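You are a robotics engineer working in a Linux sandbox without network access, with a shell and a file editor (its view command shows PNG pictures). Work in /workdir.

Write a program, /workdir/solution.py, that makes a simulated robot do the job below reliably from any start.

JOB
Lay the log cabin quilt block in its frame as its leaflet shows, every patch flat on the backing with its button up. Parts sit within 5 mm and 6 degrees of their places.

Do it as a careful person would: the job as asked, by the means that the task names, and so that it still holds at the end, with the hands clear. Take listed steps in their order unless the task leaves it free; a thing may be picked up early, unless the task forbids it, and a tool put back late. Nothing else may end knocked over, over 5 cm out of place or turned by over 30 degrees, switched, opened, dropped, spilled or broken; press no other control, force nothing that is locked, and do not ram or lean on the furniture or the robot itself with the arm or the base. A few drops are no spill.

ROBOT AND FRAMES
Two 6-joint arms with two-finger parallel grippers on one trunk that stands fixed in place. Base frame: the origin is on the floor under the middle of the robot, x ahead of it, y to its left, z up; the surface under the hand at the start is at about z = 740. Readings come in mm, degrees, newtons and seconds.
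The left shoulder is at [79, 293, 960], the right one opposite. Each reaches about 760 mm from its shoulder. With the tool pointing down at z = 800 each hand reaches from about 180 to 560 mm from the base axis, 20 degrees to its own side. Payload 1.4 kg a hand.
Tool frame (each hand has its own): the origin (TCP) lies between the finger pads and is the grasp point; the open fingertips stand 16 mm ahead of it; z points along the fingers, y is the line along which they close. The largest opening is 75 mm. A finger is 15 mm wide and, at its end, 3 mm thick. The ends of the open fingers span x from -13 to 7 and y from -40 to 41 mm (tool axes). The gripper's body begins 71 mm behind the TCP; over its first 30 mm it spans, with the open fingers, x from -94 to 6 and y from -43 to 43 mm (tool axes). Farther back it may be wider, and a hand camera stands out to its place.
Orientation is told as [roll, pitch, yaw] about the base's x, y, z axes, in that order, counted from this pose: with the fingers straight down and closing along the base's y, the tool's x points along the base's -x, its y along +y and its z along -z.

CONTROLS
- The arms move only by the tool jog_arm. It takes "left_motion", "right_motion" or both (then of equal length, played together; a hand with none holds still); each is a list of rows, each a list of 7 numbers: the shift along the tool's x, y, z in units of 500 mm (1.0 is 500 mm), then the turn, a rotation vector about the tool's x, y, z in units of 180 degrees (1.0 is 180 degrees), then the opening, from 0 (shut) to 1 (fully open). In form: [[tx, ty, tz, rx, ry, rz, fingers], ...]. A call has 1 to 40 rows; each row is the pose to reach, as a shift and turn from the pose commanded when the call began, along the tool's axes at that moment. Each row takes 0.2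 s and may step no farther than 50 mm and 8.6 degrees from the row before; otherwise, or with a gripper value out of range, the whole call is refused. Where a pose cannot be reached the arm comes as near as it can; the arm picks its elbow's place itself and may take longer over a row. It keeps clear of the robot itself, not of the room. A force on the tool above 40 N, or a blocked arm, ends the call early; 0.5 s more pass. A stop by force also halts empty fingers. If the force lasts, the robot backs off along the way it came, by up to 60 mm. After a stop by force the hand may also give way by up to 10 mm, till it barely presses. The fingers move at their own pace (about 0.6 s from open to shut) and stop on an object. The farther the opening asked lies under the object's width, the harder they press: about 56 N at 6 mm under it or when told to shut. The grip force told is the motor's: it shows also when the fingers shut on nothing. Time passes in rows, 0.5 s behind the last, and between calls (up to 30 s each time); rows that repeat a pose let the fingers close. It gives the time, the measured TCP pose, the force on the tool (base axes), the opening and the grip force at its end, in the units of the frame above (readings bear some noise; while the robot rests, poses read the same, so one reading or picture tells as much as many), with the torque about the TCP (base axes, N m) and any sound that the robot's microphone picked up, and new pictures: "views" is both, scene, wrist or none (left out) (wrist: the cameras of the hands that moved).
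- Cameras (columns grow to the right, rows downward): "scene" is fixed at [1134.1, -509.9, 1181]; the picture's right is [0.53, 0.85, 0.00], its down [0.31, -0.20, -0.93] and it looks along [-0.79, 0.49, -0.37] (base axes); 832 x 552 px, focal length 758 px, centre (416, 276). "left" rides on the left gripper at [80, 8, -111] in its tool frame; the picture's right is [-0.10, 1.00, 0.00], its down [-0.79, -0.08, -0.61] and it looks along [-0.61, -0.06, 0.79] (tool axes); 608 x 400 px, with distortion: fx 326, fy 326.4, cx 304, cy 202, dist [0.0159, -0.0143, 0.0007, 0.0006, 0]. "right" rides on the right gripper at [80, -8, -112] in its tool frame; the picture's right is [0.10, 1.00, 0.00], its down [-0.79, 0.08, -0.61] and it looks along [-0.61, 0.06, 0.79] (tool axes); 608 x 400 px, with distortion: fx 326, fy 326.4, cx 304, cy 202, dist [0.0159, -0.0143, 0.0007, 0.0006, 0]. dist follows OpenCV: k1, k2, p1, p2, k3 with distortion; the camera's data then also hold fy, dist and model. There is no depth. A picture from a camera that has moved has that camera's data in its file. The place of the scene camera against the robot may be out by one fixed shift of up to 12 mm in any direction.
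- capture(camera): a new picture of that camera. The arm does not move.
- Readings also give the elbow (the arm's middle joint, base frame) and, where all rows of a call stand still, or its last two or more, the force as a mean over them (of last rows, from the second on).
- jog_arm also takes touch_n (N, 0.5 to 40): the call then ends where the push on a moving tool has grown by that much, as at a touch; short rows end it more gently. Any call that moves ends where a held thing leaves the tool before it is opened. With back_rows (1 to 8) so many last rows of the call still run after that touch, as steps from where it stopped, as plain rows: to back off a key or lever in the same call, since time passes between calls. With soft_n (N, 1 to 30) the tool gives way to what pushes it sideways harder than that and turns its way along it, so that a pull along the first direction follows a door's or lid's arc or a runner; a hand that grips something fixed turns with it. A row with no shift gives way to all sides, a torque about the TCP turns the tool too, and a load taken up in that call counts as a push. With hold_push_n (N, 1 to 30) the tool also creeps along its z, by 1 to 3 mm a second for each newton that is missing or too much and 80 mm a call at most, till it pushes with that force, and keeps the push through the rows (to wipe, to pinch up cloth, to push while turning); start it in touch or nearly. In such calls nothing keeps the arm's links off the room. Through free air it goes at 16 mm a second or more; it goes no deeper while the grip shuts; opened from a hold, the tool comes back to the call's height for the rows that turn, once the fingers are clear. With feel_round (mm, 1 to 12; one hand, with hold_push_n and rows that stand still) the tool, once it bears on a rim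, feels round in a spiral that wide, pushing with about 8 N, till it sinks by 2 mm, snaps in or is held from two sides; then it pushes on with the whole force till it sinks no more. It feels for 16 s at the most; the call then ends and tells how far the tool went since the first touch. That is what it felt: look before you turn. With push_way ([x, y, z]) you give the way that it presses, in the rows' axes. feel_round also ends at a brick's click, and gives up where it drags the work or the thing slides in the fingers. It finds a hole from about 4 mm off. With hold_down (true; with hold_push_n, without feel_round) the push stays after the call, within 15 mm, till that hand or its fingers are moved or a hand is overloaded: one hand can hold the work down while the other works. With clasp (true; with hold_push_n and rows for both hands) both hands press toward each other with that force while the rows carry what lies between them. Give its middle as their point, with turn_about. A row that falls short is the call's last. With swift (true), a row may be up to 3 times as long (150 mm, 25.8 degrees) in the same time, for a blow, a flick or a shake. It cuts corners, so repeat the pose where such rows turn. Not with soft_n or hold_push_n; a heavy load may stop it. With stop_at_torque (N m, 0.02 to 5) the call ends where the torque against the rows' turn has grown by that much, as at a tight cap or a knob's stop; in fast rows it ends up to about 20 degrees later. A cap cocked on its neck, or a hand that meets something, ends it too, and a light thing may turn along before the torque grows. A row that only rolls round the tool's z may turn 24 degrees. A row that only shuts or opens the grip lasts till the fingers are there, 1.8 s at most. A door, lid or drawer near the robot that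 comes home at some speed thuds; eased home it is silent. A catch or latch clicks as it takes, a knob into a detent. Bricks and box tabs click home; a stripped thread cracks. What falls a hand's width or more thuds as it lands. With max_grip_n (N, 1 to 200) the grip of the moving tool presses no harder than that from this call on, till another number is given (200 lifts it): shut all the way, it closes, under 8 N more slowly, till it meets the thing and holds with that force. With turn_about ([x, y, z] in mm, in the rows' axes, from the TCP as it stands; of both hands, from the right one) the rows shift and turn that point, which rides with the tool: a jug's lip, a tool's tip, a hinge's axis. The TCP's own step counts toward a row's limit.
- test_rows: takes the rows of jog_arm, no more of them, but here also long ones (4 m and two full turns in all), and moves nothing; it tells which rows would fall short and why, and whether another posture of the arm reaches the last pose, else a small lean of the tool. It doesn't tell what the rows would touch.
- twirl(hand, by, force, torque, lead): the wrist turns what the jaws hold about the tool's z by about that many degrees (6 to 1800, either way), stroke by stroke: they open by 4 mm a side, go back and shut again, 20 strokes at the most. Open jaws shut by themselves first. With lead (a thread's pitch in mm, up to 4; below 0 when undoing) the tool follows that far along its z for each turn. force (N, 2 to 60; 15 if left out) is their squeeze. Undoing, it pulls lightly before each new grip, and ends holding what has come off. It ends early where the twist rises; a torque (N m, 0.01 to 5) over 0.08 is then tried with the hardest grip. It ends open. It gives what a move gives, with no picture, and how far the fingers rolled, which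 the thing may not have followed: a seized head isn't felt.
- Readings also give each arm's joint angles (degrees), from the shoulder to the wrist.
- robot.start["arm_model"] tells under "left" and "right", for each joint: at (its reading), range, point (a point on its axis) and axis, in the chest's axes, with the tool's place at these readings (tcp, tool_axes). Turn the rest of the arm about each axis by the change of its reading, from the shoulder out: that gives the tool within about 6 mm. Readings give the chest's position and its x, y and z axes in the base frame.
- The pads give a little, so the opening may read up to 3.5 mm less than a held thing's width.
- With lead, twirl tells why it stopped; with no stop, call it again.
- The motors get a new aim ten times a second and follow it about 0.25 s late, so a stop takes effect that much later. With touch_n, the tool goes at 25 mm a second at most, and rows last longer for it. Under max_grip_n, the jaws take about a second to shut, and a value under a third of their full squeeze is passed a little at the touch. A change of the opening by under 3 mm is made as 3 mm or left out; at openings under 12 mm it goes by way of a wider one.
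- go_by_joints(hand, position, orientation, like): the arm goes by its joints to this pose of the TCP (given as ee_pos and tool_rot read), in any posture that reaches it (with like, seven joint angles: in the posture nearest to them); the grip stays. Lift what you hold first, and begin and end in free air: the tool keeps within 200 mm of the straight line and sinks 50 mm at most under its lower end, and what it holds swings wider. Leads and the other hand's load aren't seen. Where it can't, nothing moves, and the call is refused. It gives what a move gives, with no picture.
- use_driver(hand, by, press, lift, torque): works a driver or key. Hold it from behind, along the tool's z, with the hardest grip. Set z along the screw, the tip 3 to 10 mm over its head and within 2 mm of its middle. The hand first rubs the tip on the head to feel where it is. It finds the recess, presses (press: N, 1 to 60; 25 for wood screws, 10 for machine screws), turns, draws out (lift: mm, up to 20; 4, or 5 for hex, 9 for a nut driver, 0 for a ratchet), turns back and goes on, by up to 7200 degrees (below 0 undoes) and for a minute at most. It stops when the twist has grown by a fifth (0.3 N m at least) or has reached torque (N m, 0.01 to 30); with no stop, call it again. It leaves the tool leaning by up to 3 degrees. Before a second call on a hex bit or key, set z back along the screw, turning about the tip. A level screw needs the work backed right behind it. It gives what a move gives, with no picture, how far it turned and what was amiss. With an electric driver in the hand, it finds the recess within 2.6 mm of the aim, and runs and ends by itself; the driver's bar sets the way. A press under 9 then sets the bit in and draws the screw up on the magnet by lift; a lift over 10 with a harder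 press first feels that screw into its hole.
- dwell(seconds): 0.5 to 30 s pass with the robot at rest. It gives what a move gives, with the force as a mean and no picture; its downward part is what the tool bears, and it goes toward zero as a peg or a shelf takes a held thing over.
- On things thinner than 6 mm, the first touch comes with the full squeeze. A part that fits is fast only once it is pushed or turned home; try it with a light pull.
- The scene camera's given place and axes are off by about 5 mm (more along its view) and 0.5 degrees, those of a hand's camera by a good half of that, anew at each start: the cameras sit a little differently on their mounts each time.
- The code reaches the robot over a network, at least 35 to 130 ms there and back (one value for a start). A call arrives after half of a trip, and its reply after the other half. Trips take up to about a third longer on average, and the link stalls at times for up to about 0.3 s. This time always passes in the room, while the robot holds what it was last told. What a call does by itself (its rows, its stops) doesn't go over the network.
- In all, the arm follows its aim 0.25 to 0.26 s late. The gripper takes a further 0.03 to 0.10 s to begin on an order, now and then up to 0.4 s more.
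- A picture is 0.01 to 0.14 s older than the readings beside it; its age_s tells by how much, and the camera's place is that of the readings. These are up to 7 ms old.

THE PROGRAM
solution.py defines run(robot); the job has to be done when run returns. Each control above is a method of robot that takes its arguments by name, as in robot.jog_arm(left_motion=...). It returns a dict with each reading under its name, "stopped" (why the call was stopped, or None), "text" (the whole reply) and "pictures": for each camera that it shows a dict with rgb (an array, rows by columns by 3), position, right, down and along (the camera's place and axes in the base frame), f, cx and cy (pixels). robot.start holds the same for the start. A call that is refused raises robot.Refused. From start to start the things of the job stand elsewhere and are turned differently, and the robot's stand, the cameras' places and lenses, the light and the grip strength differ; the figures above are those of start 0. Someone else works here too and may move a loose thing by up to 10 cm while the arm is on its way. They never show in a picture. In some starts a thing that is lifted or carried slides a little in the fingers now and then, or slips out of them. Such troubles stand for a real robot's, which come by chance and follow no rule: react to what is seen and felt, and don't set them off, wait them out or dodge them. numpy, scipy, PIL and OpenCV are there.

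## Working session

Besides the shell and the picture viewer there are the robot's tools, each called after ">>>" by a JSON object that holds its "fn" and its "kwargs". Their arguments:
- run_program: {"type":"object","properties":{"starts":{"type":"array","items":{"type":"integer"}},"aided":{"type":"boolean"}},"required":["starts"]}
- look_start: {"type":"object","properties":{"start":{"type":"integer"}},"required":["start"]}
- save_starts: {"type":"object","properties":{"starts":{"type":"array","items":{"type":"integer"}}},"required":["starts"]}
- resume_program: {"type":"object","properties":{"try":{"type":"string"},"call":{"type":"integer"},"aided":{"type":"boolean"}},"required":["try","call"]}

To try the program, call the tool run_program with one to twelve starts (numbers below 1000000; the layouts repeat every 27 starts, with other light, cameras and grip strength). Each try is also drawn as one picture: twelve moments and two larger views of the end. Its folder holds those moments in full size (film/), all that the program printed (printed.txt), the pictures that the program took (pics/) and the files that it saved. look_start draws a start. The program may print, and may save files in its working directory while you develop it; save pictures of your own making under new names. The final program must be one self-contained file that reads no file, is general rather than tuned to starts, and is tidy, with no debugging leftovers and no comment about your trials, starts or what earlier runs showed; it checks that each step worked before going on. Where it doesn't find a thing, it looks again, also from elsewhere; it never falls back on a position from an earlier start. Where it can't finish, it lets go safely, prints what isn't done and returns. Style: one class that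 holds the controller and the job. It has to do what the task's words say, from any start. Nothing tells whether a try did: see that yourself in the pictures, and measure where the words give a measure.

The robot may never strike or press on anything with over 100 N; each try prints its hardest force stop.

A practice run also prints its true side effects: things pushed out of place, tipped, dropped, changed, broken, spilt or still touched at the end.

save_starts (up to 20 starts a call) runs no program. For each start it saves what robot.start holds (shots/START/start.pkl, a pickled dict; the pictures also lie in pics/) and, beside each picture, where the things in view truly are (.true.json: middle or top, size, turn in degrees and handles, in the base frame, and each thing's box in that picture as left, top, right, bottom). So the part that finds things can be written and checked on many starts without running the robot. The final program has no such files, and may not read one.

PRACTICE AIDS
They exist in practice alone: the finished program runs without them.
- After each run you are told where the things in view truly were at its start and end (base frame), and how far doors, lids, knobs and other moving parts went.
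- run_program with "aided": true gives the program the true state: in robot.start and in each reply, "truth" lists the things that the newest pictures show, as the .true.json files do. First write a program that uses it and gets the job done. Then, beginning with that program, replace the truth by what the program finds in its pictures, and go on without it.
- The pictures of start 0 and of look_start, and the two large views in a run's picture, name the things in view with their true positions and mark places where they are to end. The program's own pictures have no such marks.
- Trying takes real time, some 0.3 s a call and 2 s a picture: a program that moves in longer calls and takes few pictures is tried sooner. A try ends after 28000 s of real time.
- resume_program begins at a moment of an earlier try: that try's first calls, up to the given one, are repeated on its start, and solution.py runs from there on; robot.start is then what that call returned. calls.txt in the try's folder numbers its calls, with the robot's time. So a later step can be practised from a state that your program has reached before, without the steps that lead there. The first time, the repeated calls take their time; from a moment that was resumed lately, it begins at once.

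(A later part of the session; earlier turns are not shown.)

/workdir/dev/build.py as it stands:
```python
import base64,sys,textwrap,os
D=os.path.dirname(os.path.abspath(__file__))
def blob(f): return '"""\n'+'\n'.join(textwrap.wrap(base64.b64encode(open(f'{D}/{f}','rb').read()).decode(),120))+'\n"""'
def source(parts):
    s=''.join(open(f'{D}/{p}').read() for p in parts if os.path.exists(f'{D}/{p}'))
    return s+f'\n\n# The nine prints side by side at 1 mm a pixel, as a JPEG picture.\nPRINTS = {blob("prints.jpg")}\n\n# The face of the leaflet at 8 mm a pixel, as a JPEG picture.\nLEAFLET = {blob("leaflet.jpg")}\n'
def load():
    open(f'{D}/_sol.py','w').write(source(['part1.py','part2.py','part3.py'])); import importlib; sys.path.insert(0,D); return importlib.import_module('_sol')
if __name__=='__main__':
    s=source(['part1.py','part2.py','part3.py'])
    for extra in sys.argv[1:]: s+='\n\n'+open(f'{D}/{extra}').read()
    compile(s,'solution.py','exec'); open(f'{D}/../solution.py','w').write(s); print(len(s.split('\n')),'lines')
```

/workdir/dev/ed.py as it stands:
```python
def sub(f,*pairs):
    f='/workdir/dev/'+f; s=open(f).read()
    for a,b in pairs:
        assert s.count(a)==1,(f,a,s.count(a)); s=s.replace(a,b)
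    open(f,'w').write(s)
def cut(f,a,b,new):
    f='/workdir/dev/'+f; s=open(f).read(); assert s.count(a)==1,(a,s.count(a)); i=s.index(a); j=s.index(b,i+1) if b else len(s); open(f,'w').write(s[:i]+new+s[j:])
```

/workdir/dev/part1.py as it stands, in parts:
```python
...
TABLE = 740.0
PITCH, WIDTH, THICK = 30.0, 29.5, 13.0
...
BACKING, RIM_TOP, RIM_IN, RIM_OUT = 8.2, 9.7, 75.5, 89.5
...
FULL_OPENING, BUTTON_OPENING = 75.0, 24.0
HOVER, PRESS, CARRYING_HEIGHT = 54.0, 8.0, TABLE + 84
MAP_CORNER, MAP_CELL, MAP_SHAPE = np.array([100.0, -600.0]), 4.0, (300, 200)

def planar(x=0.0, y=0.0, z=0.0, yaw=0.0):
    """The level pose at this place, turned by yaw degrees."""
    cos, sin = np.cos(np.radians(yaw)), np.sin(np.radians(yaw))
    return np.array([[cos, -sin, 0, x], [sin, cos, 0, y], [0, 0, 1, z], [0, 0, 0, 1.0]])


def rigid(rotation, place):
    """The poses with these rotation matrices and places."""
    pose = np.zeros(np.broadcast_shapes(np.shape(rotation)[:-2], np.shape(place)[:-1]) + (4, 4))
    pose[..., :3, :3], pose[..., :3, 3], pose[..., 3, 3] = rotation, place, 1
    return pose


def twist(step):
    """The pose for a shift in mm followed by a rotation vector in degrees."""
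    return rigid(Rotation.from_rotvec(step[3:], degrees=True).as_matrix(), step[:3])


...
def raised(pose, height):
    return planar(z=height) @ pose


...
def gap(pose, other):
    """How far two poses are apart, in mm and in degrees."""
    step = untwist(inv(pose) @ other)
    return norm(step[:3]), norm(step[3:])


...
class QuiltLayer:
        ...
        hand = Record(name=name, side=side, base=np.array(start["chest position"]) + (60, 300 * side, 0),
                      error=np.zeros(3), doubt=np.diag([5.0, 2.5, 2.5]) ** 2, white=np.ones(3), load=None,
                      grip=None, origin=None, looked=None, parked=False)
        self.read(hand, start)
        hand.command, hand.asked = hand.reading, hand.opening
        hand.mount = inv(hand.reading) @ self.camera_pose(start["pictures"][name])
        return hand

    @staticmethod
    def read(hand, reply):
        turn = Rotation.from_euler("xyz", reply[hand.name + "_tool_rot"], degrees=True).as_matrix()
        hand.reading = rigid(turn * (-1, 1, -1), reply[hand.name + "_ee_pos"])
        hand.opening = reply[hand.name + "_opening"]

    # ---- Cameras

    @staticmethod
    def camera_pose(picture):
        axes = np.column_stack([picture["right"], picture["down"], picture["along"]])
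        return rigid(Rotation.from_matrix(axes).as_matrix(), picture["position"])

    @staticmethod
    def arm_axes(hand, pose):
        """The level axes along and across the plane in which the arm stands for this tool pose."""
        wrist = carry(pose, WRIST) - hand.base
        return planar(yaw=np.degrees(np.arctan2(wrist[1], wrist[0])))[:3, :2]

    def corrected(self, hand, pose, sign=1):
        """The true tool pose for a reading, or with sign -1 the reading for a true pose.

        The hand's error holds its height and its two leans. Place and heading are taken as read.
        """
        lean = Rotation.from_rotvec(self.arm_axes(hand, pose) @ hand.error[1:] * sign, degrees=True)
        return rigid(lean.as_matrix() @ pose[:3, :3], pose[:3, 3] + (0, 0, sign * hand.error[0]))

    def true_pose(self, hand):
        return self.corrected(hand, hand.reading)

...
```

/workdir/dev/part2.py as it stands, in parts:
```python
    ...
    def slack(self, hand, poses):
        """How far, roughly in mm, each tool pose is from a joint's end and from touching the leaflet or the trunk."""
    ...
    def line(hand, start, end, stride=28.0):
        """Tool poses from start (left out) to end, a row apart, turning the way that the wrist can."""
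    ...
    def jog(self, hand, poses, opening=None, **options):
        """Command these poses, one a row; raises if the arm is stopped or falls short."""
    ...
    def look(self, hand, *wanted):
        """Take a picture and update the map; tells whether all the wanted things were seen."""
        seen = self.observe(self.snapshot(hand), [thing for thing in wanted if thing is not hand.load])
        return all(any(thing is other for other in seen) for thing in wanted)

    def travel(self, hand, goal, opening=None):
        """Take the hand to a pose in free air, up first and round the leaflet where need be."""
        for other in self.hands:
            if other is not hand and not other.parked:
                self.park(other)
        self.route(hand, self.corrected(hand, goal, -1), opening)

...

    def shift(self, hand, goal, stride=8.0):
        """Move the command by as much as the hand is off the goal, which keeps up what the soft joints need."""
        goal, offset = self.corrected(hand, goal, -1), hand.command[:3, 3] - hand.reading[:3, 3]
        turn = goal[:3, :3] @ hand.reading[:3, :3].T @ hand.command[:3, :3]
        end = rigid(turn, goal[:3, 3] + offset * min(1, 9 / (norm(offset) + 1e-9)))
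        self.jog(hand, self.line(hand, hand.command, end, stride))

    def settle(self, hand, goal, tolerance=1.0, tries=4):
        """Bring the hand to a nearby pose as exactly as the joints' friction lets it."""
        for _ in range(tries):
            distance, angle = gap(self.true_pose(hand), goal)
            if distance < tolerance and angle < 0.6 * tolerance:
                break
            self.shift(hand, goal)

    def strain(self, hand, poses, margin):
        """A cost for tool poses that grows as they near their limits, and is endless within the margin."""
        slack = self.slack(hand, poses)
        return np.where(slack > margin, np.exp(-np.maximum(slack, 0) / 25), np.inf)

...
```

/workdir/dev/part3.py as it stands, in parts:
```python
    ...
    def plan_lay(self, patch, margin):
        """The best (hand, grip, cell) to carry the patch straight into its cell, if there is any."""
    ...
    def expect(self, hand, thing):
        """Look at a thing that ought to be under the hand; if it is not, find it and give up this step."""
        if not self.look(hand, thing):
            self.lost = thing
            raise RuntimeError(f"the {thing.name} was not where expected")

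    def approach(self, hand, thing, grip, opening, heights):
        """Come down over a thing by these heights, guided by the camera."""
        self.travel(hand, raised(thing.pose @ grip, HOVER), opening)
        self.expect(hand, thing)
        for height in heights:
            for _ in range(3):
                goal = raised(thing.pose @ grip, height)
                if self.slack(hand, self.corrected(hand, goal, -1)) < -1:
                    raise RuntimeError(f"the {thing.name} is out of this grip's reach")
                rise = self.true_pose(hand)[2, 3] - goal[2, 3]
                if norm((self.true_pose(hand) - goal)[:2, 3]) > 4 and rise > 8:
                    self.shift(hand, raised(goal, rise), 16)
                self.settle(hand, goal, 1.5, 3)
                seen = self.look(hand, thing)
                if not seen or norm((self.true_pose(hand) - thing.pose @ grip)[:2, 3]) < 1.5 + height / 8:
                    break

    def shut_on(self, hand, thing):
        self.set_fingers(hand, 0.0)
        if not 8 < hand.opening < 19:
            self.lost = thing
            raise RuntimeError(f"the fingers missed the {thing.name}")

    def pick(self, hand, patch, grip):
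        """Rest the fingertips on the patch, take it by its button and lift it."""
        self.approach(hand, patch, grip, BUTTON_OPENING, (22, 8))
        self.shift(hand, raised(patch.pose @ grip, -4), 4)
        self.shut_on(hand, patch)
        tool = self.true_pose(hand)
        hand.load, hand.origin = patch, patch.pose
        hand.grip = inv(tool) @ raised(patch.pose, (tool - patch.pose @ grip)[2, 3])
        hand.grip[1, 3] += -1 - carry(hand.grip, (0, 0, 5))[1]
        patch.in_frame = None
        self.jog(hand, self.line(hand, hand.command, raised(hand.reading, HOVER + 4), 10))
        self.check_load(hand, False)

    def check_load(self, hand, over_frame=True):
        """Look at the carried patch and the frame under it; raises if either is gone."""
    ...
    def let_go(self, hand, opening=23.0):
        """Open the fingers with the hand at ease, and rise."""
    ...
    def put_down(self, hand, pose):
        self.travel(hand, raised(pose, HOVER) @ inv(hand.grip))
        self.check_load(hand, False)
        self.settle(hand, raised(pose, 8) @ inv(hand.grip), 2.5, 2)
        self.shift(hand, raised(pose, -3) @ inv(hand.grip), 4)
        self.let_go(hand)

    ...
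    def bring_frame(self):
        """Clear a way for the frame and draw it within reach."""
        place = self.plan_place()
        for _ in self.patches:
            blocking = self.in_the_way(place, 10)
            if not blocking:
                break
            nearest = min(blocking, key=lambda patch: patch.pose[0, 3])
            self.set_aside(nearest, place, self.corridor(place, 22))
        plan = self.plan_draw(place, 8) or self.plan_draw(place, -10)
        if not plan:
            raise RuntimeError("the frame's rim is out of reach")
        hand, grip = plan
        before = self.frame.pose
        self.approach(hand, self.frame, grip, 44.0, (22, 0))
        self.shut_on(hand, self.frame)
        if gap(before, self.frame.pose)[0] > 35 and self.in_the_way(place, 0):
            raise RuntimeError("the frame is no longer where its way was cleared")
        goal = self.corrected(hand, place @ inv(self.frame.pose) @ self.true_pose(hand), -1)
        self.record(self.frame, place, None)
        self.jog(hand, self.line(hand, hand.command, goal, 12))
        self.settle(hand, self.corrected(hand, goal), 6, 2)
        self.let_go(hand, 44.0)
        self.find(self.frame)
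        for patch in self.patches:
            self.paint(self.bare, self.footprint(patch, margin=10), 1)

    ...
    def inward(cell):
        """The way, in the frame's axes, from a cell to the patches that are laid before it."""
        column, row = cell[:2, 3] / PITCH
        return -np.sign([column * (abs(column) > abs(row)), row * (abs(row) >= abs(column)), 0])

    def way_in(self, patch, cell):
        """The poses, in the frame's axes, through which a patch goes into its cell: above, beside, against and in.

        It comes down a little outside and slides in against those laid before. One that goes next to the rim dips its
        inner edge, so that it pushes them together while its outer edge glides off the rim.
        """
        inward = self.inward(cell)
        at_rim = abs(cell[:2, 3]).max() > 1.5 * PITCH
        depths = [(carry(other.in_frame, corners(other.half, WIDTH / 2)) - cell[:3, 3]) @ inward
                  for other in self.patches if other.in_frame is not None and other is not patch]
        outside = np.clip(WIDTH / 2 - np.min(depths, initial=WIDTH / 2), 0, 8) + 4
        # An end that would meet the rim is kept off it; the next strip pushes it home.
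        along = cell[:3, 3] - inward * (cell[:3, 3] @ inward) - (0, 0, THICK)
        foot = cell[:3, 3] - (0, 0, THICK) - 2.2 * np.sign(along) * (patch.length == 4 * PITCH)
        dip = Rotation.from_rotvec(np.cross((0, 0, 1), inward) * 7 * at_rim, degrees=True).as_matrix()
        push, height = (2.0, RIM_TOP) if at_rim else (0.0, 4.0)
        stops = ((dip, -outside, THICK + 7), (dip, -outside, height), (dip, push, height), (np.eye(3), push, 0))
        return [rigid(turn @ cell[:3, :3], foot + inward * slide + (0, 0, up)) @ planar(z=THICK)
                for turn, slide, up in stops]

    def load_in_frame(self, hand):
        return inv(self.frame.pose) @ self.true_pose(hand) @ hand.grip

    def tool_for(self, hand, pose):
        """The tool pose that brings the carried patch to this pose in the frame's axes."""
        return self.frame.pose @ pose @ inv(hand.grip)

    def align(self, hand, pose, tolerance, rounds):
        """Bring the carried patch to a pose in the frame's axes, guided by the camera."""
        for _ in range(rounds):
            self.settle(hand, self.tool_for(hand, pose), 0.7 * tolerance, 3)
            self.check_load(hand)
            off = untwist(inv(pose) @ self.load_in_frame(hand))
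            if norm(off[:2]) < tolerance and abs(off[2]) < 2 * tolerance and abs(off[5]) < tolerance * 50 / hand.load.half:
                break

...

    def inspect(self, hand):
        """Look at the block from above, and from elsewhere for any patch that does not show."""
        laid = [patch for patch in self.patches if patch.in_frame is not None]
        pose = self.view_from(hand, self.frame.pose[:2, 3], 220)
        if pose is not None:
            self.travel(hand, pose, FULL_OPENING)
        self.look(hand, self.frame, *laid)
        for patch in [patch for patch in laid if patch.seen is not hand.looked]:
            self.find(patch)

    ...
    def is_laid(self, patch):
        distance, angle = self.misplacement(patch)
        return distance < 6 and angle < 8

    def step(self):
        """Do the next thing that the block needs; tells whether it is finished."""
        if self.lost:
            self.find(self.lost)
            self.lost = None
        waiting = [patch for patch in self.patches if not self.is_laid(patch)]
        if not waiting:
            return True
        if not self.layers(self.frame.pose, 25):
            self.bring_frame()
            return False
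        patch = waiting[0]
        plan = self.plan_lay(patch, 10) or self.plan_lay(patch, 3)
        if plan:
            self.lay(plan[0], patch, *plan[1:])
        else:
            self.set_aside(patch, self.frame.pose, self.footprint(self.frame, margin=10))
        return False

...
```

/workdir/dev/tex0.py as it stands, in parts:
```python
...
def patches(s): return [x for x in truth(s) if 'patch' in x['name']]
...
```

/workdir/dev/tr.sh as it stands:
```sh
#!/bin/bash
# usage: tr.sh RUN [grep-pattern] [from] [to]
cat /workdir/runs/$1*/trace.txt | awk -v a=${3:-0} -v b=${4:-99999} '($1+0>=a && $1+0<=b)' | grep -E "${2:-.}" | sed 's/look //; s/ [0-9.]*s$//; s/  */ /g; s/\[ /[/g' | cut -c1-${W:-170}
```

```bash
cd /workdir && python - <<'E'
import sys; sys.path.insert(0,'dev')
from ed import sub,cut
cut('part2.py',"    def shift(self, hand, goal","    def strain(",'''    def settle(self, hand, goal):
        """Bring the hand exactly to a nearby pose: a tremble that dies away frees the joints from their friction."""
        aim = self.corrected(hand, goal, -1)
        axes = np.column_stack([self.arm_axes(hand, aim), (0, 0, 1)])
        phases = np.arange(20)[:, None] * 2 * np.pi / 5 + (0, 1, -np.pi / 2)
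        tremble = np.cos(phases) * (2.5, 2.5, 5) * np.linspace(0.95, 0, 20)[:, None]
        self.jog(hand, [*self.line(hand, hand.command, aim, 10), *rigid(aim[:3, :3], aim[:3, 3] + tremble @ axes.T)])

    def lower(self, hand, goals, stride):
        """Lead the hand down through these poses, allowing for how it trails; it gives way to what it meets."""
        poses = [hand.command]
        for goal in goals:
            trail = self.arm_axes(hand, goal)[:, 0] * TRAIL_OUT + (0, 0, TRAIL_UP)
            poses += list(self.line(hand, poses[-1], planar(*-trail) @ self.corrected(hand, goal, -1), stride))
            poses.append(poses[-1])
        self.jog(hand, poses[1:])

''')
sub('part1.py',("HOVER, PRESS, CARRYING_HEIGHT = 54.0, 8.0, TABLE + 84\n","HOVER, PRESS, CARRYING_HEIGHT = 54.0, 5.0, TABLE + 84\n# How far a hand that comes down stays outside and above its command.\nTRAIL_OUT, TRAIL_UP = 1.0, 3.0\n"))
cut('part3.py',"    def approach(self","    def shut_on(",'''    def approach(self, hand, thing, grip, opening, depth):
        """Come down over a thing, guided by the camera, to this depth below the grip."""
        self.travel(hand, raised(thing.pose @ grip, HOVER), opening)
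        self.expect(hand, thing)
        for _ in range(4):
            goal = raised(thing.pose @ grip, 18)
            if self.slack(hand, self.corrected(hand, thing.pose @ grip, -1)) < -1:
                raise RuntimeError(f"the {thing.name} is out of this grip's reach")
            self.lower(hand, [raised(goal, max(0, (self.true_pose(hand) - goal)[2, 3] - 12)), goal], 12)
            if not self.look(hand, thing) or gap(goal, raised(thing.pose @ grip, 18))[0] < 3:
                break
        self.lower(hand, [raised(thing.pose @ grip, -depth)], 5)

''')
sub('part3.py',
("""        self.approach(hand, patch, grip, BUTTON_OPENING, (22, 8))
        self.shift(hand, raised(patch.pose @ grip, -4), 4)
""","""        self.approach(hand, patch, grip, BUTTON_OPENING, 4)
"""),
("""        self.settle(hand, raised(pose, 8) @ inv(hand.grip), 2.5, 2)
        self.shift(hand, raised(pose, -3) @ inv(hand.grip), 4)
""","""        self.lower(hand, [raised(pose, -3) @ inv(hand.grip)], 6)
"""),
("self.approach(hand, self.frame, grip, 44.0, (22, 0))","self.approach(hand, self.frame, grip, 44.0, 0)"),
("        self.settle(hand, self.corrected(hand, goal), 6, 2)\n",""),
("""    def way_in(self, patch, cell):
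""","""    @staticmethod
    def at_rim(cell):
        return abs(cell[:2, 3]).max() > 1.5 * PITCH

    def way_in(self, patch, cell):
"""),
("""        inward = self.inward(cell)
        at_rim = abs(cell[:2, 3]).max() > 1.5 * PITCH
""","""        inward, at_rim = self.inward(cell), self.at_rim(cell)
"""),
("""        push, height = (2.0, RIM_TOP) if at_rim else (0.0, 4.0)
""","""        # The last two strips have the opposite rim behind what they push.
        push, height = (2.0 + 2.0 * (inward.sum() > 0), RIM_TOP) if at_rim else (0.0, 6.0)
"""))
cut('part3.py',"    def align(self","    def inspect(",'''    def align(self, hand, pose):
        """Bring the carried patch to a pose in the frame's axes, guided by the camera."""
        for _ in range(3):
            goal = self.tool_for(hand, pose)
            self.settle(hand, goal)
            self.check_load(hand)
            distance, angle = gap(goal @ hand.grip, self.frame.pose @ pose)
            if distance < 3 and angle < 2:
                break

    def press(self, hand, poses):
        """Lead the carried patch through these poses in the frame's axes; tells whether it then lies on the backing."""
        self.lower(hand, [self.tool_for(hand, pose) for pose in poses], 2.5)
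        hand.doubt = hand.doubt + np.diag([4.0, 0, 0])
        self.check_load(hand)
        return self.load_in_frame(hand)[2, 3] < THICK + 4

    def lay(self, hand, patch, grip, cell):
        self.pick(hand, patch, grip)
        self.travel(hand, self.tool_for(hand, raised(self.way_in(patch, cell)[0], 24)))
        self.check_load(hand)
        for _ in range(3):
            self.align(hand, self.way_in(patch, cell)[0])
            _, beside, against, home = self.way_in(patch, cell)
            home = raised(home, -PRESS)
            rocking = [planar(*self.inward(cell)) @ home @ twist(np.array([5, 0, 0, 0, 1.5, 0]) * sign)
                       for sign in (1, -1, 0)]
            if self.press(hand, [beside, against, home]) or (self.at_rim(cell) and self.press(hand, rocking)):
                break
            self.jog(hand, self.line(hand, hand.command, raised(hand.command, 30), 6))
        else:
            raise RuntimeError(f"the {patch.name} patch does not go into its place")
        self.let_go(hand)
        self.inspect(hand)

''')
sub('part3.py',("return distance < 6 and angle < 8","return distance < 8 and angle < 9"),
("""        waiting = [patch for patch in self.patches if not self.is_laid(patch)]
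        if not waiting:
            return True
""","""        done = next((index for index, patch in enumerate(self.patches) if not self.is_laid(patch)), None)
        if done is None:
            return True
"""),
("""        patch = waiting[0]
        plan = self.plan_lay(patch, 10) or self.plan_lay(patch, 3)
""","""        strays = [patch for patch in self.patches[done + 1:] if patch.in_frame is not None]
        patch = strays[-1] if strays else self.patches[done]
        plan = not strays and (self.plan_lay(patch, 10) or self.plan_lay(patch, 3))
"""))
E
python dev/build.py debug.py
```

```text
1471 lines
```

>>> {"fn": "run_program", "kwargs": {"starts": [23,0], "aided": true}}

```text
start 23: the program ran to its end; ended at 1162 s after 490 calls; force stops 0; side effects: none; picture: runs/016_start23/film.png
truly, at the start (base frame, mm): quilt block frame middle [397.0, -129.0, 749.0], turned 132.0 degrees; square patch middle [267.0, 60.0, 753.0], turned 173.0 degrees; square patch middle [562.0, -199.0, 753.0], turned -152.0 degrees; strip patch middle [469.0, 232.0, 753.0], turned -160.0 degrees; strip patch middle [580.0, 277.0, 753.0], turned -78.0 degrees; strip patch middle [334.0, 272.0, 753.0], turned 95.0 degrees; strip patch middle [417.0, 47.0, 753.0], turned -90.0 degrees; strip patch middle [596.0, 175.0, 753.0], turned -26.0 degrees; strip patch middle [472.0, 111.0, 753.0], turned 96.0 degrees; strip patch middle [575.0, 54.0, 753.0], turned -93.0 degrees; thread guide bar middle [458.0, -370.0, 746.0], turned -90.0 degrees; cone stand base middle [587.0, -385.0, 748.0], turned -90.0 degrees; mast thumb nut middle [445.0, -495.0, 747.0], turned -90.0 degrees; spool pin middle [490.0, -550.0, 796.0], turned -90.0 degrees; spool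 pin middle [535.0, -550.0, 796.0], turned -90.0 degrees
truly, at the end (base frame, mm): quilt block frame middle [397.0, -129.0, 749.0], turned 132.0 degrees; square patch middle [396.0, -132.0, 761.0], turned 42.0 degrees; square patch middle [377.0, -110.0, 761.0], turned 42.0 degrees; strip patch middle [410.0, -101.0, 761.0], turned -139.0 degrees; strip patch middle [427.0, -145.0, 761.0], turned -49.0 degrees; strip patch middle [374.0, -153.0, 761.0], turned 41.0 degrees; strip patch middle [358.0, -86.0, 761.0], turned -48.0 degrees; strip patch middle [519.0, -205.0, 753.0], turned -56.0 degrees; strip patch middle [312.0, 58.0, 753.0], turned -58.0 degrees; strip patch middle [312.0, -7.0, 753.0], turned -58.0 degrees; thread guide bar middle [458.0, -370.0, 746.0], turned -90.0 degrees; spool pin middle [490.0, -550.0, 796.0], turned -90.0 degrees; mast thumb nut middle [445.0, -495.0, 747.0], turned -90.0 degrees; spool pin middle [535.0, -550.0, 796.0], turned -90.0 degrees; cone stand base middle [587.0, -385.0, 748.0], turned -90.0 degrees; spool pin middle [580.0, -550.0, 796.0], turned -90.0 degrees
Trying again: the frame was not where expected.
Trying again: the frame was not where expected.
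Trying again: the frame was not where expected.
Trying again: the frame was not where expected.
Trying again: the frame was not where expected.
Trying again: the frame was not where expected.
Trying again: the frame was not where expected.
490 calls 907 s

start 0: the program ran to its end; ended at 218 s after 90 calls; force stops 0; side effects: none; picture: runs/016_start0/film.png
truly, at the start (base frame, mm): quilt block frame middle [649.0, 75.0, 749.0], turned 22.0 degrees; square patch middle [191.0, 66.0, 753.0], turned -28.0 degrees; square patch middle [456.0, 123.0, 753.0], turned 19.0 degrees; strip patch middle [379.0, -18.0, 753.0], turned 10.0 degrees; strip patch middle [310.0, -140.0, 753.0], turned 104.0 degrees; strip patch middle [304.0, 111.0, 753.0], turned -20.0 degrees; strip patch middle [405.0, -160.0, 753.0], turned -69.0 degrees; strip patch middle [298.0, -27.0, 753.0], turned 29.0 degrees; strip patch middle [391.0, 119.0, 753.0], turned -10.0 degrees; strip patch middle [478.0, -11.0, 753.0], turned -8.0 degrees; quilt block leaflet middle [502.0, 321.0, 873.0], turned 0.0 degrees
truly, at the end (base frame, mm): quilt block frame middle [494.0, -150.0, 749.0], turned 22.0 degrees; square patch middle [191.0, 66.0, 753.0], turned -28.0 degrees; square patch middle [456.0, 123.0, 753.0], turned 19.0 degrees; strip patch middle [379.0, -18.0, 753.0], turned 10.0 degrees; strip patch middle [310.0, -140.0, 753.0], turned 104.0 degrees; strip patch middle [304.0, 111.0, 753.0], turned -20.0 degrees; strip patch middle [252.0, -70.0, 753.0], turned 30.0 degrees; strip patch middle [298.0, -27.0, 753.0], turned 29.0 degrees; strip patch middle [391.0, 119.0, 753.0], turned -10.0 degrees; strip patch middle [658.0, -295.0, 753.0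], turned -89.0 degrees; quilt block leaflet middle [502.0, 321.0, 873.0], turned 0.0 degrees
Trying again: the right arm fell short (out of reach).
Trying again: the right arm fell short (out of reach).
Trying again: the right arm fell short (out of reach).
Trying again: the right arm fell short (out of reach).
Trying again: the right arm fell short (out of reach).
Trying again: the right arm fell short (out of reach).
Trying again: the right arm fell short (out of reach).
Trying again: the right arm fell short (out of reach).
Trying again: the right arm fell short (out of reach).
Trying again: the right arm fell short (out of reach).
Trying again: the right arm fell short (out of reach).
Trying again: the right arm fell short (out of reach).
Trying again: the right arm fell short (out of reach).
Trying again: the right arm fell short (out of reach).
Trying again: the right arm fell short (out of reach).
Trying again: the right arm fell short (out of reach).
Trying again: the right arm fell short (out of reach).
Trying again: the right arm fell short (out of reach).
Trying again: the right arm fell short (out of reach).
Trying again: the right arm fell short (out of reach).
Trying again: the right arm fell short (out of reach).
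Trying again: the right arm fell short (out of reach).
Trying again: the right arm fell short (out of reach).
90 calls 162 s
```

```bash
cd /workdir; for r in 016_start23 016_start0; do echo == $r; dev/tr.sh $r 'LAY|ASIDE|RECOVER|block|PRESS|PLACE' | cut -c1-220; done
```

```text
== 016_start23
30 LAY red right tilt 0 yaw 10
44 PRESS 3
51 block re[1.1 -0.4 -1.7]
51 LAY yellow right tilt 5 yaw 150
65 PRESS 3
72 block re[0.5 -0.2 -1.7] ye[0.6 0.6 0.4]
72 LAY white left tilt 20 yaw -170
85 PRESS 3
92 block re[0.4 -0.5 -1.4] ye[2.5 3.9 -0.7] wh[3.5 -3. 0.2]
92 ASIDE teal
109 LAY teal right tilt 5 yaw -60
124 PRESS 3
131 block re[0.7 -0.2 -1.9] ye[-0.1 0.3 -0.8] wh[3.5 -1.7 0.6] te[0.5 -2.7 0.5]
131 LAY blue left tilt 20 yaw -0
144 PRESS 3
151 block re[0. 1.7 -2.4] ye[0.7 3.1 -3.8] wh[3.2 -1.8 0.4] te[0. -2.7 0. ] bl[-2.7 -0.7 -0.5]
151 LAY pink right tilt 0 yaw 130
164 PRESS 3
171 block re[0.9 -4.3 0.7] ye[2. -4.6 0.3] wh[3.3 -3.8 0.6] te[0.3 -3.9 0.5] bl[-2. -4.5 0.6] pi[-3. -4.1 0.3]
171 LAY cream left tilt 20 yaw 140
184 PRESS 3
194 block re[-2.9 -4.5 0.4] ye[-5.2 -4.7 -0.4] wh[-3.6 -4.3 0.2] te[-4.1 -4.3 -0.2] bl[-3.9 -4.6 -0.5] pi[-4.1 -4.2 -0. ] cr[-3.6 -4.2 0.2]
194 ASIDE green
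211 LAY green right tilt 0 yaw 90
227 RECOVER RuntimeError: the frame was not where expected
236 LAY green right tilt 0 yaw 100
251 PRESS 3
258 block re[-2.6 0.5 1.4] ye[-4.3 0. 0.7] wh[-2.9 1.3 1. ] te[-2.8 1.2 0.8] bl[-4. 0. 0.6] pi[-4.5 0.3 0.7] cr[-3.6 0.7 0.5] gr[-1.1 0.6 0.8]
258 ASIDE purple
274 LAY purple right tilt 0 yaw -80
288 PRESS 3
295 block re[-6.4 1.6 0. ] ye[-8. 1.1 -0.5] wh[-6.7 1.8 -0.1] te[-7. 2. -0.4] bl[-6.7 1.4 -0.2] pi[-6.2 1.4 -0.6] cr[-6.9 1.4 -0.3] gr[-6.5 1.4 0.1] pu[-7.3 1.6 -0.1]
295 ASIDE purple
310 ASIDE green
327 ASIDE cream
342 ASIDE pink
357 LAY pink right tilt 5 yaw -120
369 PRESS 3
376 block re[-2. -2.2 -0.1] ye[-2.3 -2.5 -0.5] wh[-0.7 -2.6 -1.1] te[-3. -2.2 -1.2] bl[-2.6 -2.5 -0.7] pi[0.3 -1.8 -0.3]
376 LAY cream right tilt 5 yaw -100
387 RECOVER RuntimeError: the frame was not where expected
395 LAY cream right tilt 5 yaw -100
406 RECOVER RuntimeError: the frame was not where expected
414 LAY cream right tilt 5 yaw -100
425 RECOVER RuntimeError: the frame was not where expected
433 LAY cream right tilt 5 yaw 70
444 RECOVER RuntimeError: the frame was not where expected
452 LAY cream right tilt 5 yaw -100
463 RECOVER RuntimeError: the frame was not where expected
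471 LAY cream right tilt 5 yaw 70
482 RECOVER RuntimeError: the frame was not where expected
== 016_start0
20 PLACE [480. -180.] 20.965363073116354
20 ASIDE pink
36 ASIDE purple
65 LAY red right tilt 10 yaw -170
66 RECOVER RuntimeError: the right arm fell short (out of reach)
66 LAY red right tilt 10 yaw -170
67 RECOVER RuntimeError: the right arm fell short (out of reach)
67 LAY red right tilt 10 yaw -170
68 RECOVER RuntimeError: the right arm fell short (out of reach)
68 LAY red right tilt 10 yaw -170
69 RECOVER RuntimeError: the right arm fell short (out of reach)
69 LAY red right tilt 10 yaw -170
70 RECOVER RuntimeError: the right arm fell short (out of reach)
70 LAY red right tilt 10 yaw -170
71 RECOVER RuntimeError: the right arm fell short (out of reach)
71 LAY red right tilt 10 yaw -170
72 RECOVER RuntimeError: the right arm fell short (out of reach)
72 LAY red right tilt 10 yaw -170
73 RECOVER RuntimeError: the right arm fell short (out of reach)
73 LAY red right tilt 10 yaw -170
74 RECOVER RuntimeError: the right arm fell short (out of reach)
74 LAY red right tilt 10 yaw -170
75 RECOVER RuntimeError: the right arm fell short (out of reach)
75 LAY red right tilt 10 yaw -170
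76 RECOVER RuntimeError: the right arm fell short (out of reach)
76 LAY red right tilt 10 yaw -170
77 RECOVER RuntimeError: the right arm fell short (out of reach)
77 LAY red right tilt 10 yaw -170
78 RECOVER RuntimeError: the right arm fell short (out of reach)
78 LAY red right tilt 10 yaw -170
79 RECOVER RuntimeError: the right arm fell short (out of reach)
79 LAY red right tilt 10 yaw -170
80 RECOVER RuntimeError: the right arm fell short (out of reach)
80 LAY red right tilt 10 yaw -170
81 RECOVER RuntimeError: the right arm fell short (out of reach)
81 LAY red right tilt 10 yaw -170
82 RECOVER RuntimeError: the right arm fell short (out of reach)
82 LAY red right tilt 10 yaw -170
83 RECOVER RuntimeError: the right arm fell short (out of reach)
83 LAY red right tilt 10 yaw -170
84 RECOVER RuntimeError: the right arm fell short (out of reach)
84 LAY red right tilt 10 yaw -170
85 RECOVER RuntimeError: the right arm fell short (out of reach)
85 LAY red right tilt 10 yaw -170
86 RECOVER RuntimeError: the right arm fell short (out of reach)
86 LAY red right tilt 10 yaw -170
87 RECOVER RuntimeError: the right arm fell short (out of reach)
87 LAY red right tilt 10 yaw -170
88 RECOVER RuntimeError: the right arm fell short (out of reach)
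```

```bash
cd /workdir && dev/tr.sh 016_start23 . 151 296 | grep -v -E '^(19[5-9]|20[0-9]|25[9]|26|27[0-3])' | cut -c1-150; cat dev/ov.py dev/case.py dev/show.py
```

```text
151 l [345 -88 872] e[-3.7 2.6 1.8] op75.0 re,ye,wh,te,bl,fr
151 block re[0. 1.7 -2.4] ye[0.7 3.1 -3.8] wh[3.2 -1.8 0.4] te[0. -2.7 0. ] bl[-2.7 -0.7 -0.5]
151 LAY pink right tilt 0 yaw 130
154 r [415 41 823] e[-1.8 -3.7 -1. ] op23.9 pi,gr,pu pink@[3.6 3.7 70.4]
156 r [418 45 787] e[-2.3 -3.8 -1. ] op23.9 pi,gr,pu pink@[0.9 -1. 33.8]
160 r [417 45 823] e[-2.1 -3.8 -1. ] op12.3 pi,gr,pu held[0.7 -0.9 17.6] 
162 r [348 -88 821] e[-0.2 -3.1 -1.4] op12.3 pi,re,ye,te,bl,fr held[0.5 -1.1 17.7] cell[-9.1 5.4 42.3 6.6 0.6 3.9]
164 r [356 -86 797] e[-0.9 -3.2 -1.5] op12.3 pi,re,ye,te,bl,gr,fr held[0.6 -1.1 17.7] cell[-1.6 1.2 18.1 6.7 0.3 0.1]
164 PRESS 3
166 r [358 -87 780] e[0.4 -3.3 -1.3] op12.3 pi,ye,te,bl,gr,fr held[0.8 -0.9 17.6] cell[-0.5 -1.8 1.7 1.2 0.2 -0.1]
171 r [394 -117 841] e[0.8 -2.9 -1.4] op75.0 re,ye,wh,te,bl,pi,fr
171 block re[0.9 -4.3 0.7] ye[2. -4.6 0.3] wh[3.3 -3.8 0.6] te[0.3 -3.9 0.5] bl[-2. -4.5 0.6] pi[-3. -4.1 0.3]
171 LAY cream left tilt 20 yaw 140
174 l [596 177 830] e[-1.7 1.8 2.1] op24.1 cr cream@[25.1 -3.6 73.3]
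176 l [596 174 790] e[-1.9 1.6 2.1] op24.1 cr cream@[10.3 -2. 36.1]
180 l [596 174 824] e[-1.9 1.6 2.1] op12.3 cr held[4.6 -1.3 18.2] 
182 l [437 -79 826] e[-2.9 2.4 1.5] op12.3 cr,bl,pi,fr held[4.6 -1.3 18.1] cell[12.9 -4.1 46.3 -7.9 0.9 -3.8]
184 l [430 -82 799] e[-3.1 2.4 1.3] op12.3 cr,wh,bl,pi,fr held[4.5 -1.3 18.3] cell[5.6 -0.8 18.9 -6.9 0.1 0.1]
184 PRESS 3
186 l [427 -87 781] e[-3.6 2.4 1.2] op12.6 cr,wh,bl,pi,fr held[4.5 -1.2 18.5] cell[-2.5 -2.3 1.3 -0.4 0.4 0.2]
191 l [347 -90 868] e[-3.8 2.5 1.7] op74.5 ye,wh,te,bl,pi,cr,fr
194 r [372 -139 898] e[2. -3. -1.4] op75.0 re,ye,wh,te,bl,pi,cr,fr red@[-34.4 -6.9 134.1]
194 block re[-2.9 -4.5 0.4] ye[-5.2 -4.7 -0.4] wh[-3.6 -4.3 0.2] te[-4.1 -4.3 -0.2] bl[-3.9 -4.6 -0.5] pi[-4.1 -4.2 -0. ] cr[-3.6 -4.2 0.2]
194 ASIDE green
211 l [342 23 823] e[-0.6 1.8 1.3] op23.5 gr green@[-0.4 -1.1 69.7]
211 LAY green right tilt 0 yaw 90
215 r [340 23 827] e[2.4 -3.4 -0.8] op24.3 gr green@[-1.2 -5.5 74.4]
217 r [342 26 788] e[2.2 -3.4 -0.7] op24.3 gr green@[1.1 -2.4 35. ]
221 r [341 24 824] e[2.2 -3.4 -0.7] op12.5 gr held[1.7 -0.9 17.9] 
224 r [446 -172 820] e[2.7 -3.5 -1.1] op12.5 gr,fr held[1.8 -0.9 18. ] cell[-7.6 -22.9 40.9 -6.6 0.3 0. ]
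226 r [442 -160 807] e[2.7 -3.5 -1.1] op12.5 gr held[1.8 -0.9 17.9] cell[-2.1 -10.7 27.6 -7.6 -0.2 0.2]
227 r [442 -159 807] e[2.7 -3.5 -1.1] op12.5 gr held[1.8 -0.9 18. ] cell[-2. -10.7 27.6 -7.5 -0.2 0.2]
227 RECOVER RuntimeError: the frame was not where expected
230 r [344 27 826] e[2.7 -3.5 -1.1] op12.5 gr held[1.7 -0.9 18. ] 
236 r [362 -116 888] e[1.2 -3.1 -1.4] op74.8 re,ye,wh,te,bl,pi,cr,gr,fr frame[394. -132.7] 39.2
236 LAY green right tilt 0 yaw 100
238 r [352 23 825] e[2.7 -3.1 -0.9] op24.1 gr green@[-7.4 4.6 72.5]
240 r [343 23 788] e[2.4 -3.2 -0.8] op24.1 gr green@[-0.6 -1.4 35.1]
244 r [342 19 824] e[2.4 -3.2 -0.8] op12.3 gr held[-0.3 -0.8 18. ] 
247 r [444 -173 820] e[2.9 -3.4 -1.1] op12.3 gr,fr held[-0.2 -0.8 18. ] cell[-9.3 -25. 40.9 -7. 0.4 -0.3]
249 r [439 -155 797] e[1.6 -3.5 -0.7] op12.3 gr,re,wh,te,bl,cr,fr held[-0.2 -0.8 18. ] cell[-1.9 10.5 18.3 -7.3 0.6 -0.5]
251 r [449 -169 797] e[1.5 -3.5 -0.8] op12.3 gr,re,wh,te,bl,cr,fr held[-0.2 -0.8 18. ] cell[-3.1 -7.2 18.3 -7.1 0.3 -0.1]
251 PRESS 3
253 r [446 -164 780] e[1. -3.6 -1.2] op12.3 gr,re,wh,te,bl,cr,fr held[-0.2 -0.9 18. ] cell[-1.8 0.6 1.3 -1.7 -0.4 0.4]
258 r [389 -120 844] e[1.2 -3.1 -1.5] op74.6 re,ye,wh,te,bl,pi,cr,gr,fr
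258 block re[-2.6 0.5 1.4] ye[-4.3 0. 0.7] wh[-2.9 1.3 1. ] te[-2.8 1.2 0.8] bl[-4. 0. 0.6] pi[-4.5 0.3 0.7] cr[-3.6 0.7 0.5] gr[-1.1 0.6 0.8]
258 ASIDE purple
274 l [372 26 825] e[-3.2 2.3 2.1] op23.5 pu purple@[33.9 -2.2 63.3]
274 LAY purple right tilt 0 yaw -80
278 r [372 23 827] e[2.6 -3. -1.1] op23.9 pu purple@[-4.1 -4.9 73.7]
280 r [372 29 788] e[2.5 -3.1 -0.9] op23.9 pu purple@[-0.7 0.3 34.9]
284 r [370 26 822] e[2.5 -3.1 -0.9] op12.3 pu held[-0.7 -1.1 17.9] 
286 r [343 -169 822] e[3.1 -2.7 -1.2] op12.3 pu,ye,te,gr,fr held[-0.7 -1.1 18. ] cell[-8.5 3.7 42.4 7.3 -0.1 0.5]
288 r [347 -171 798] e[3. -2.6 -1.3] op12.3 pu,te,gr,fr held[-0.7 -1.1 18. ] cell[-7.6 -1. 18.9 6.7 -0.2 -0. ]
288 PRESS 3
290 r [349 -168 780] e[3.5 -2.7 -1.2] op12.6 pu,te,bl,gr,fr held[-0.7 -1.1 18. ] cell[-5.4 -0.4 1.1 1.5 -0.3 -0.1]
295 r [389 -119 843] e[1.4 -3. -1.6] op75.0 re,ye,wh,te,bl,pi,cr,gr,pu
295 block re[-6.4 1.6 0. ] ye[-8. 1.1 -0.5] wh[-6.7 1.8 -0.1] te[-7. 2. -0.4] bl[-6.7 1.4 -0.2] pi[-6.2 1.4 -0.6] cr[-6.9 1.4 -0.3] gr[-6.5 1.4 0.1] p
295 ASIDE purple
from case import *
def draw(q,v,k=1):
    im=v.raw[...,::-1].copy()
    if k!=1: im=cv2.resize(im,None,fx=k,fy=k,interpolation=cv2.INTER_CUBIC)
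    def poly(P,c):
        P=np.concatenate([np.linspace(a,b,8) for a,b in zip(P,np.roll(P,-1,0))])
        if S.carry(np.linalg.inv(v.camera),P)[:,2].min()>15: cv2.polylines(im,[np.int32(((q.project(v,P)+.5)*k-.5)*16)],True,c,1,cv2.LINE_AA,4)
    if q.frame.pose is not None:
        for h,z in((S.RIM_OUT,S.RIM_TOP),(S.RIM_IN,S.RIM_TOP),(S.RIM_IN,0)): poly(S.carry(q.frame.pose,S.corners(h,h,z)),(255,255,0))
    for p in q.patches:
        pose=v.camera@np.linalg.inv(v.hand.mount)@v.hand.grip if p is v.hand.load else p.pose
        if pose is not None: poly(S.carry(pose,S.corners(p.half,S.WIDTH/2)),(0,255,255) if p is not v.hand.load else (0,0,255))
    return im
if __name__=='__main__':
    ims=[]
    for n in map(int,sys.argv[2:]):
        q,h,v,w=case(sys.argv[1],n); seen=q.observe(v,w); im=draw(q,v); cv2.putText(im,f'{n} '+','.join(t.name[:2] for t in seen),(5,390),0,0.6,(0,255,255),2); ims.append(im)
    grid(ims,3 if len(ims)>4 else 2,'/workdir/dev/t.png')
import sys,pickle,glob,numpy as np,cv2
sys.path.insert(0,'/workdir/dev')
import build,show; S=build.load()
from vis import grid
from types import SimpleNamespace as NS
np.set_printoptions(precision=2,suppress=True,linewidth=200)
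_c={}
def data(run):
    if run not in _c:
        d=glob.glob(f'/workdir/runs/{run}*')[0]; _c.clear(); _c[run]=(*show.load(d),pickle.load(open(d+'/states.pkl','rb')))
    return _c[run]
def case(run,n,cls=None):
    start,log,states=data(run); q=(cls or S.QuiltLayer)(NS(start=start)); st,name,wanted=pickle.loads(states[n])
    fresh=[p.print for p in q.patches]
    for p,f in zip(st['patches'],fresh):
        p.print=max((np.ascontiguousarray(np.rot90(f,r)) for r in range(0,4,p.period//90)),key=lambda a:-abs(a-p.print).sum())
        p.blur=S.SQUARE_BLUR if p.length==30 else S.BLUR
    st['frame'].blur=S.BLUR
    vars(q).update(st); hand=[h for h in q.hands if h.name==name][0]
    view=q.make_view(show.pic(log,n),hand)
    return q,hand,view,[t for t in q.things() if t.name in wanted]
def big(im,k=6): return cv2.resize(np.uint8(np.clip(im[...,::-1]*150,0,255)),None,fx=k,fy=k,interpolation=cv2.INTER_NEAREST)
import sys,pickle,numpy as np,cv2,glob
sys.path.insert(0,'/workdir/dev')
from vis import grid
def load(run):
    d=glob.glob(f'/workdir/runs/{run}*')[0] if not run.startswith('/') else run
    return pickle.load(open(d+'/log.pkl','rb'))
def pic(log,n):
    p=list(log[n-1][2]['pictures'].values())[0]; return {**p,'rgb':cv2.imdecode(p['rgb'],1)}
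if __name__=='__main__':
    start,log=load(sys.argv[1]); ims=[]
    for n in map(int,sys.argv[2:]):
        im=pic(log,n)['rgb'][...,::-1].copy(); cv2.putText(im,str(n),(5,20),0,0.7,(0,255,255),2); ims.append(im)
    grid(ims,3 if len(ims)>4 else 2,'/workdir/dev/t.png')
```

```bash
cd /workdir/dev && python ov.py 016_start23 164 171 224 290 295 387
```

```text
(no output)
```

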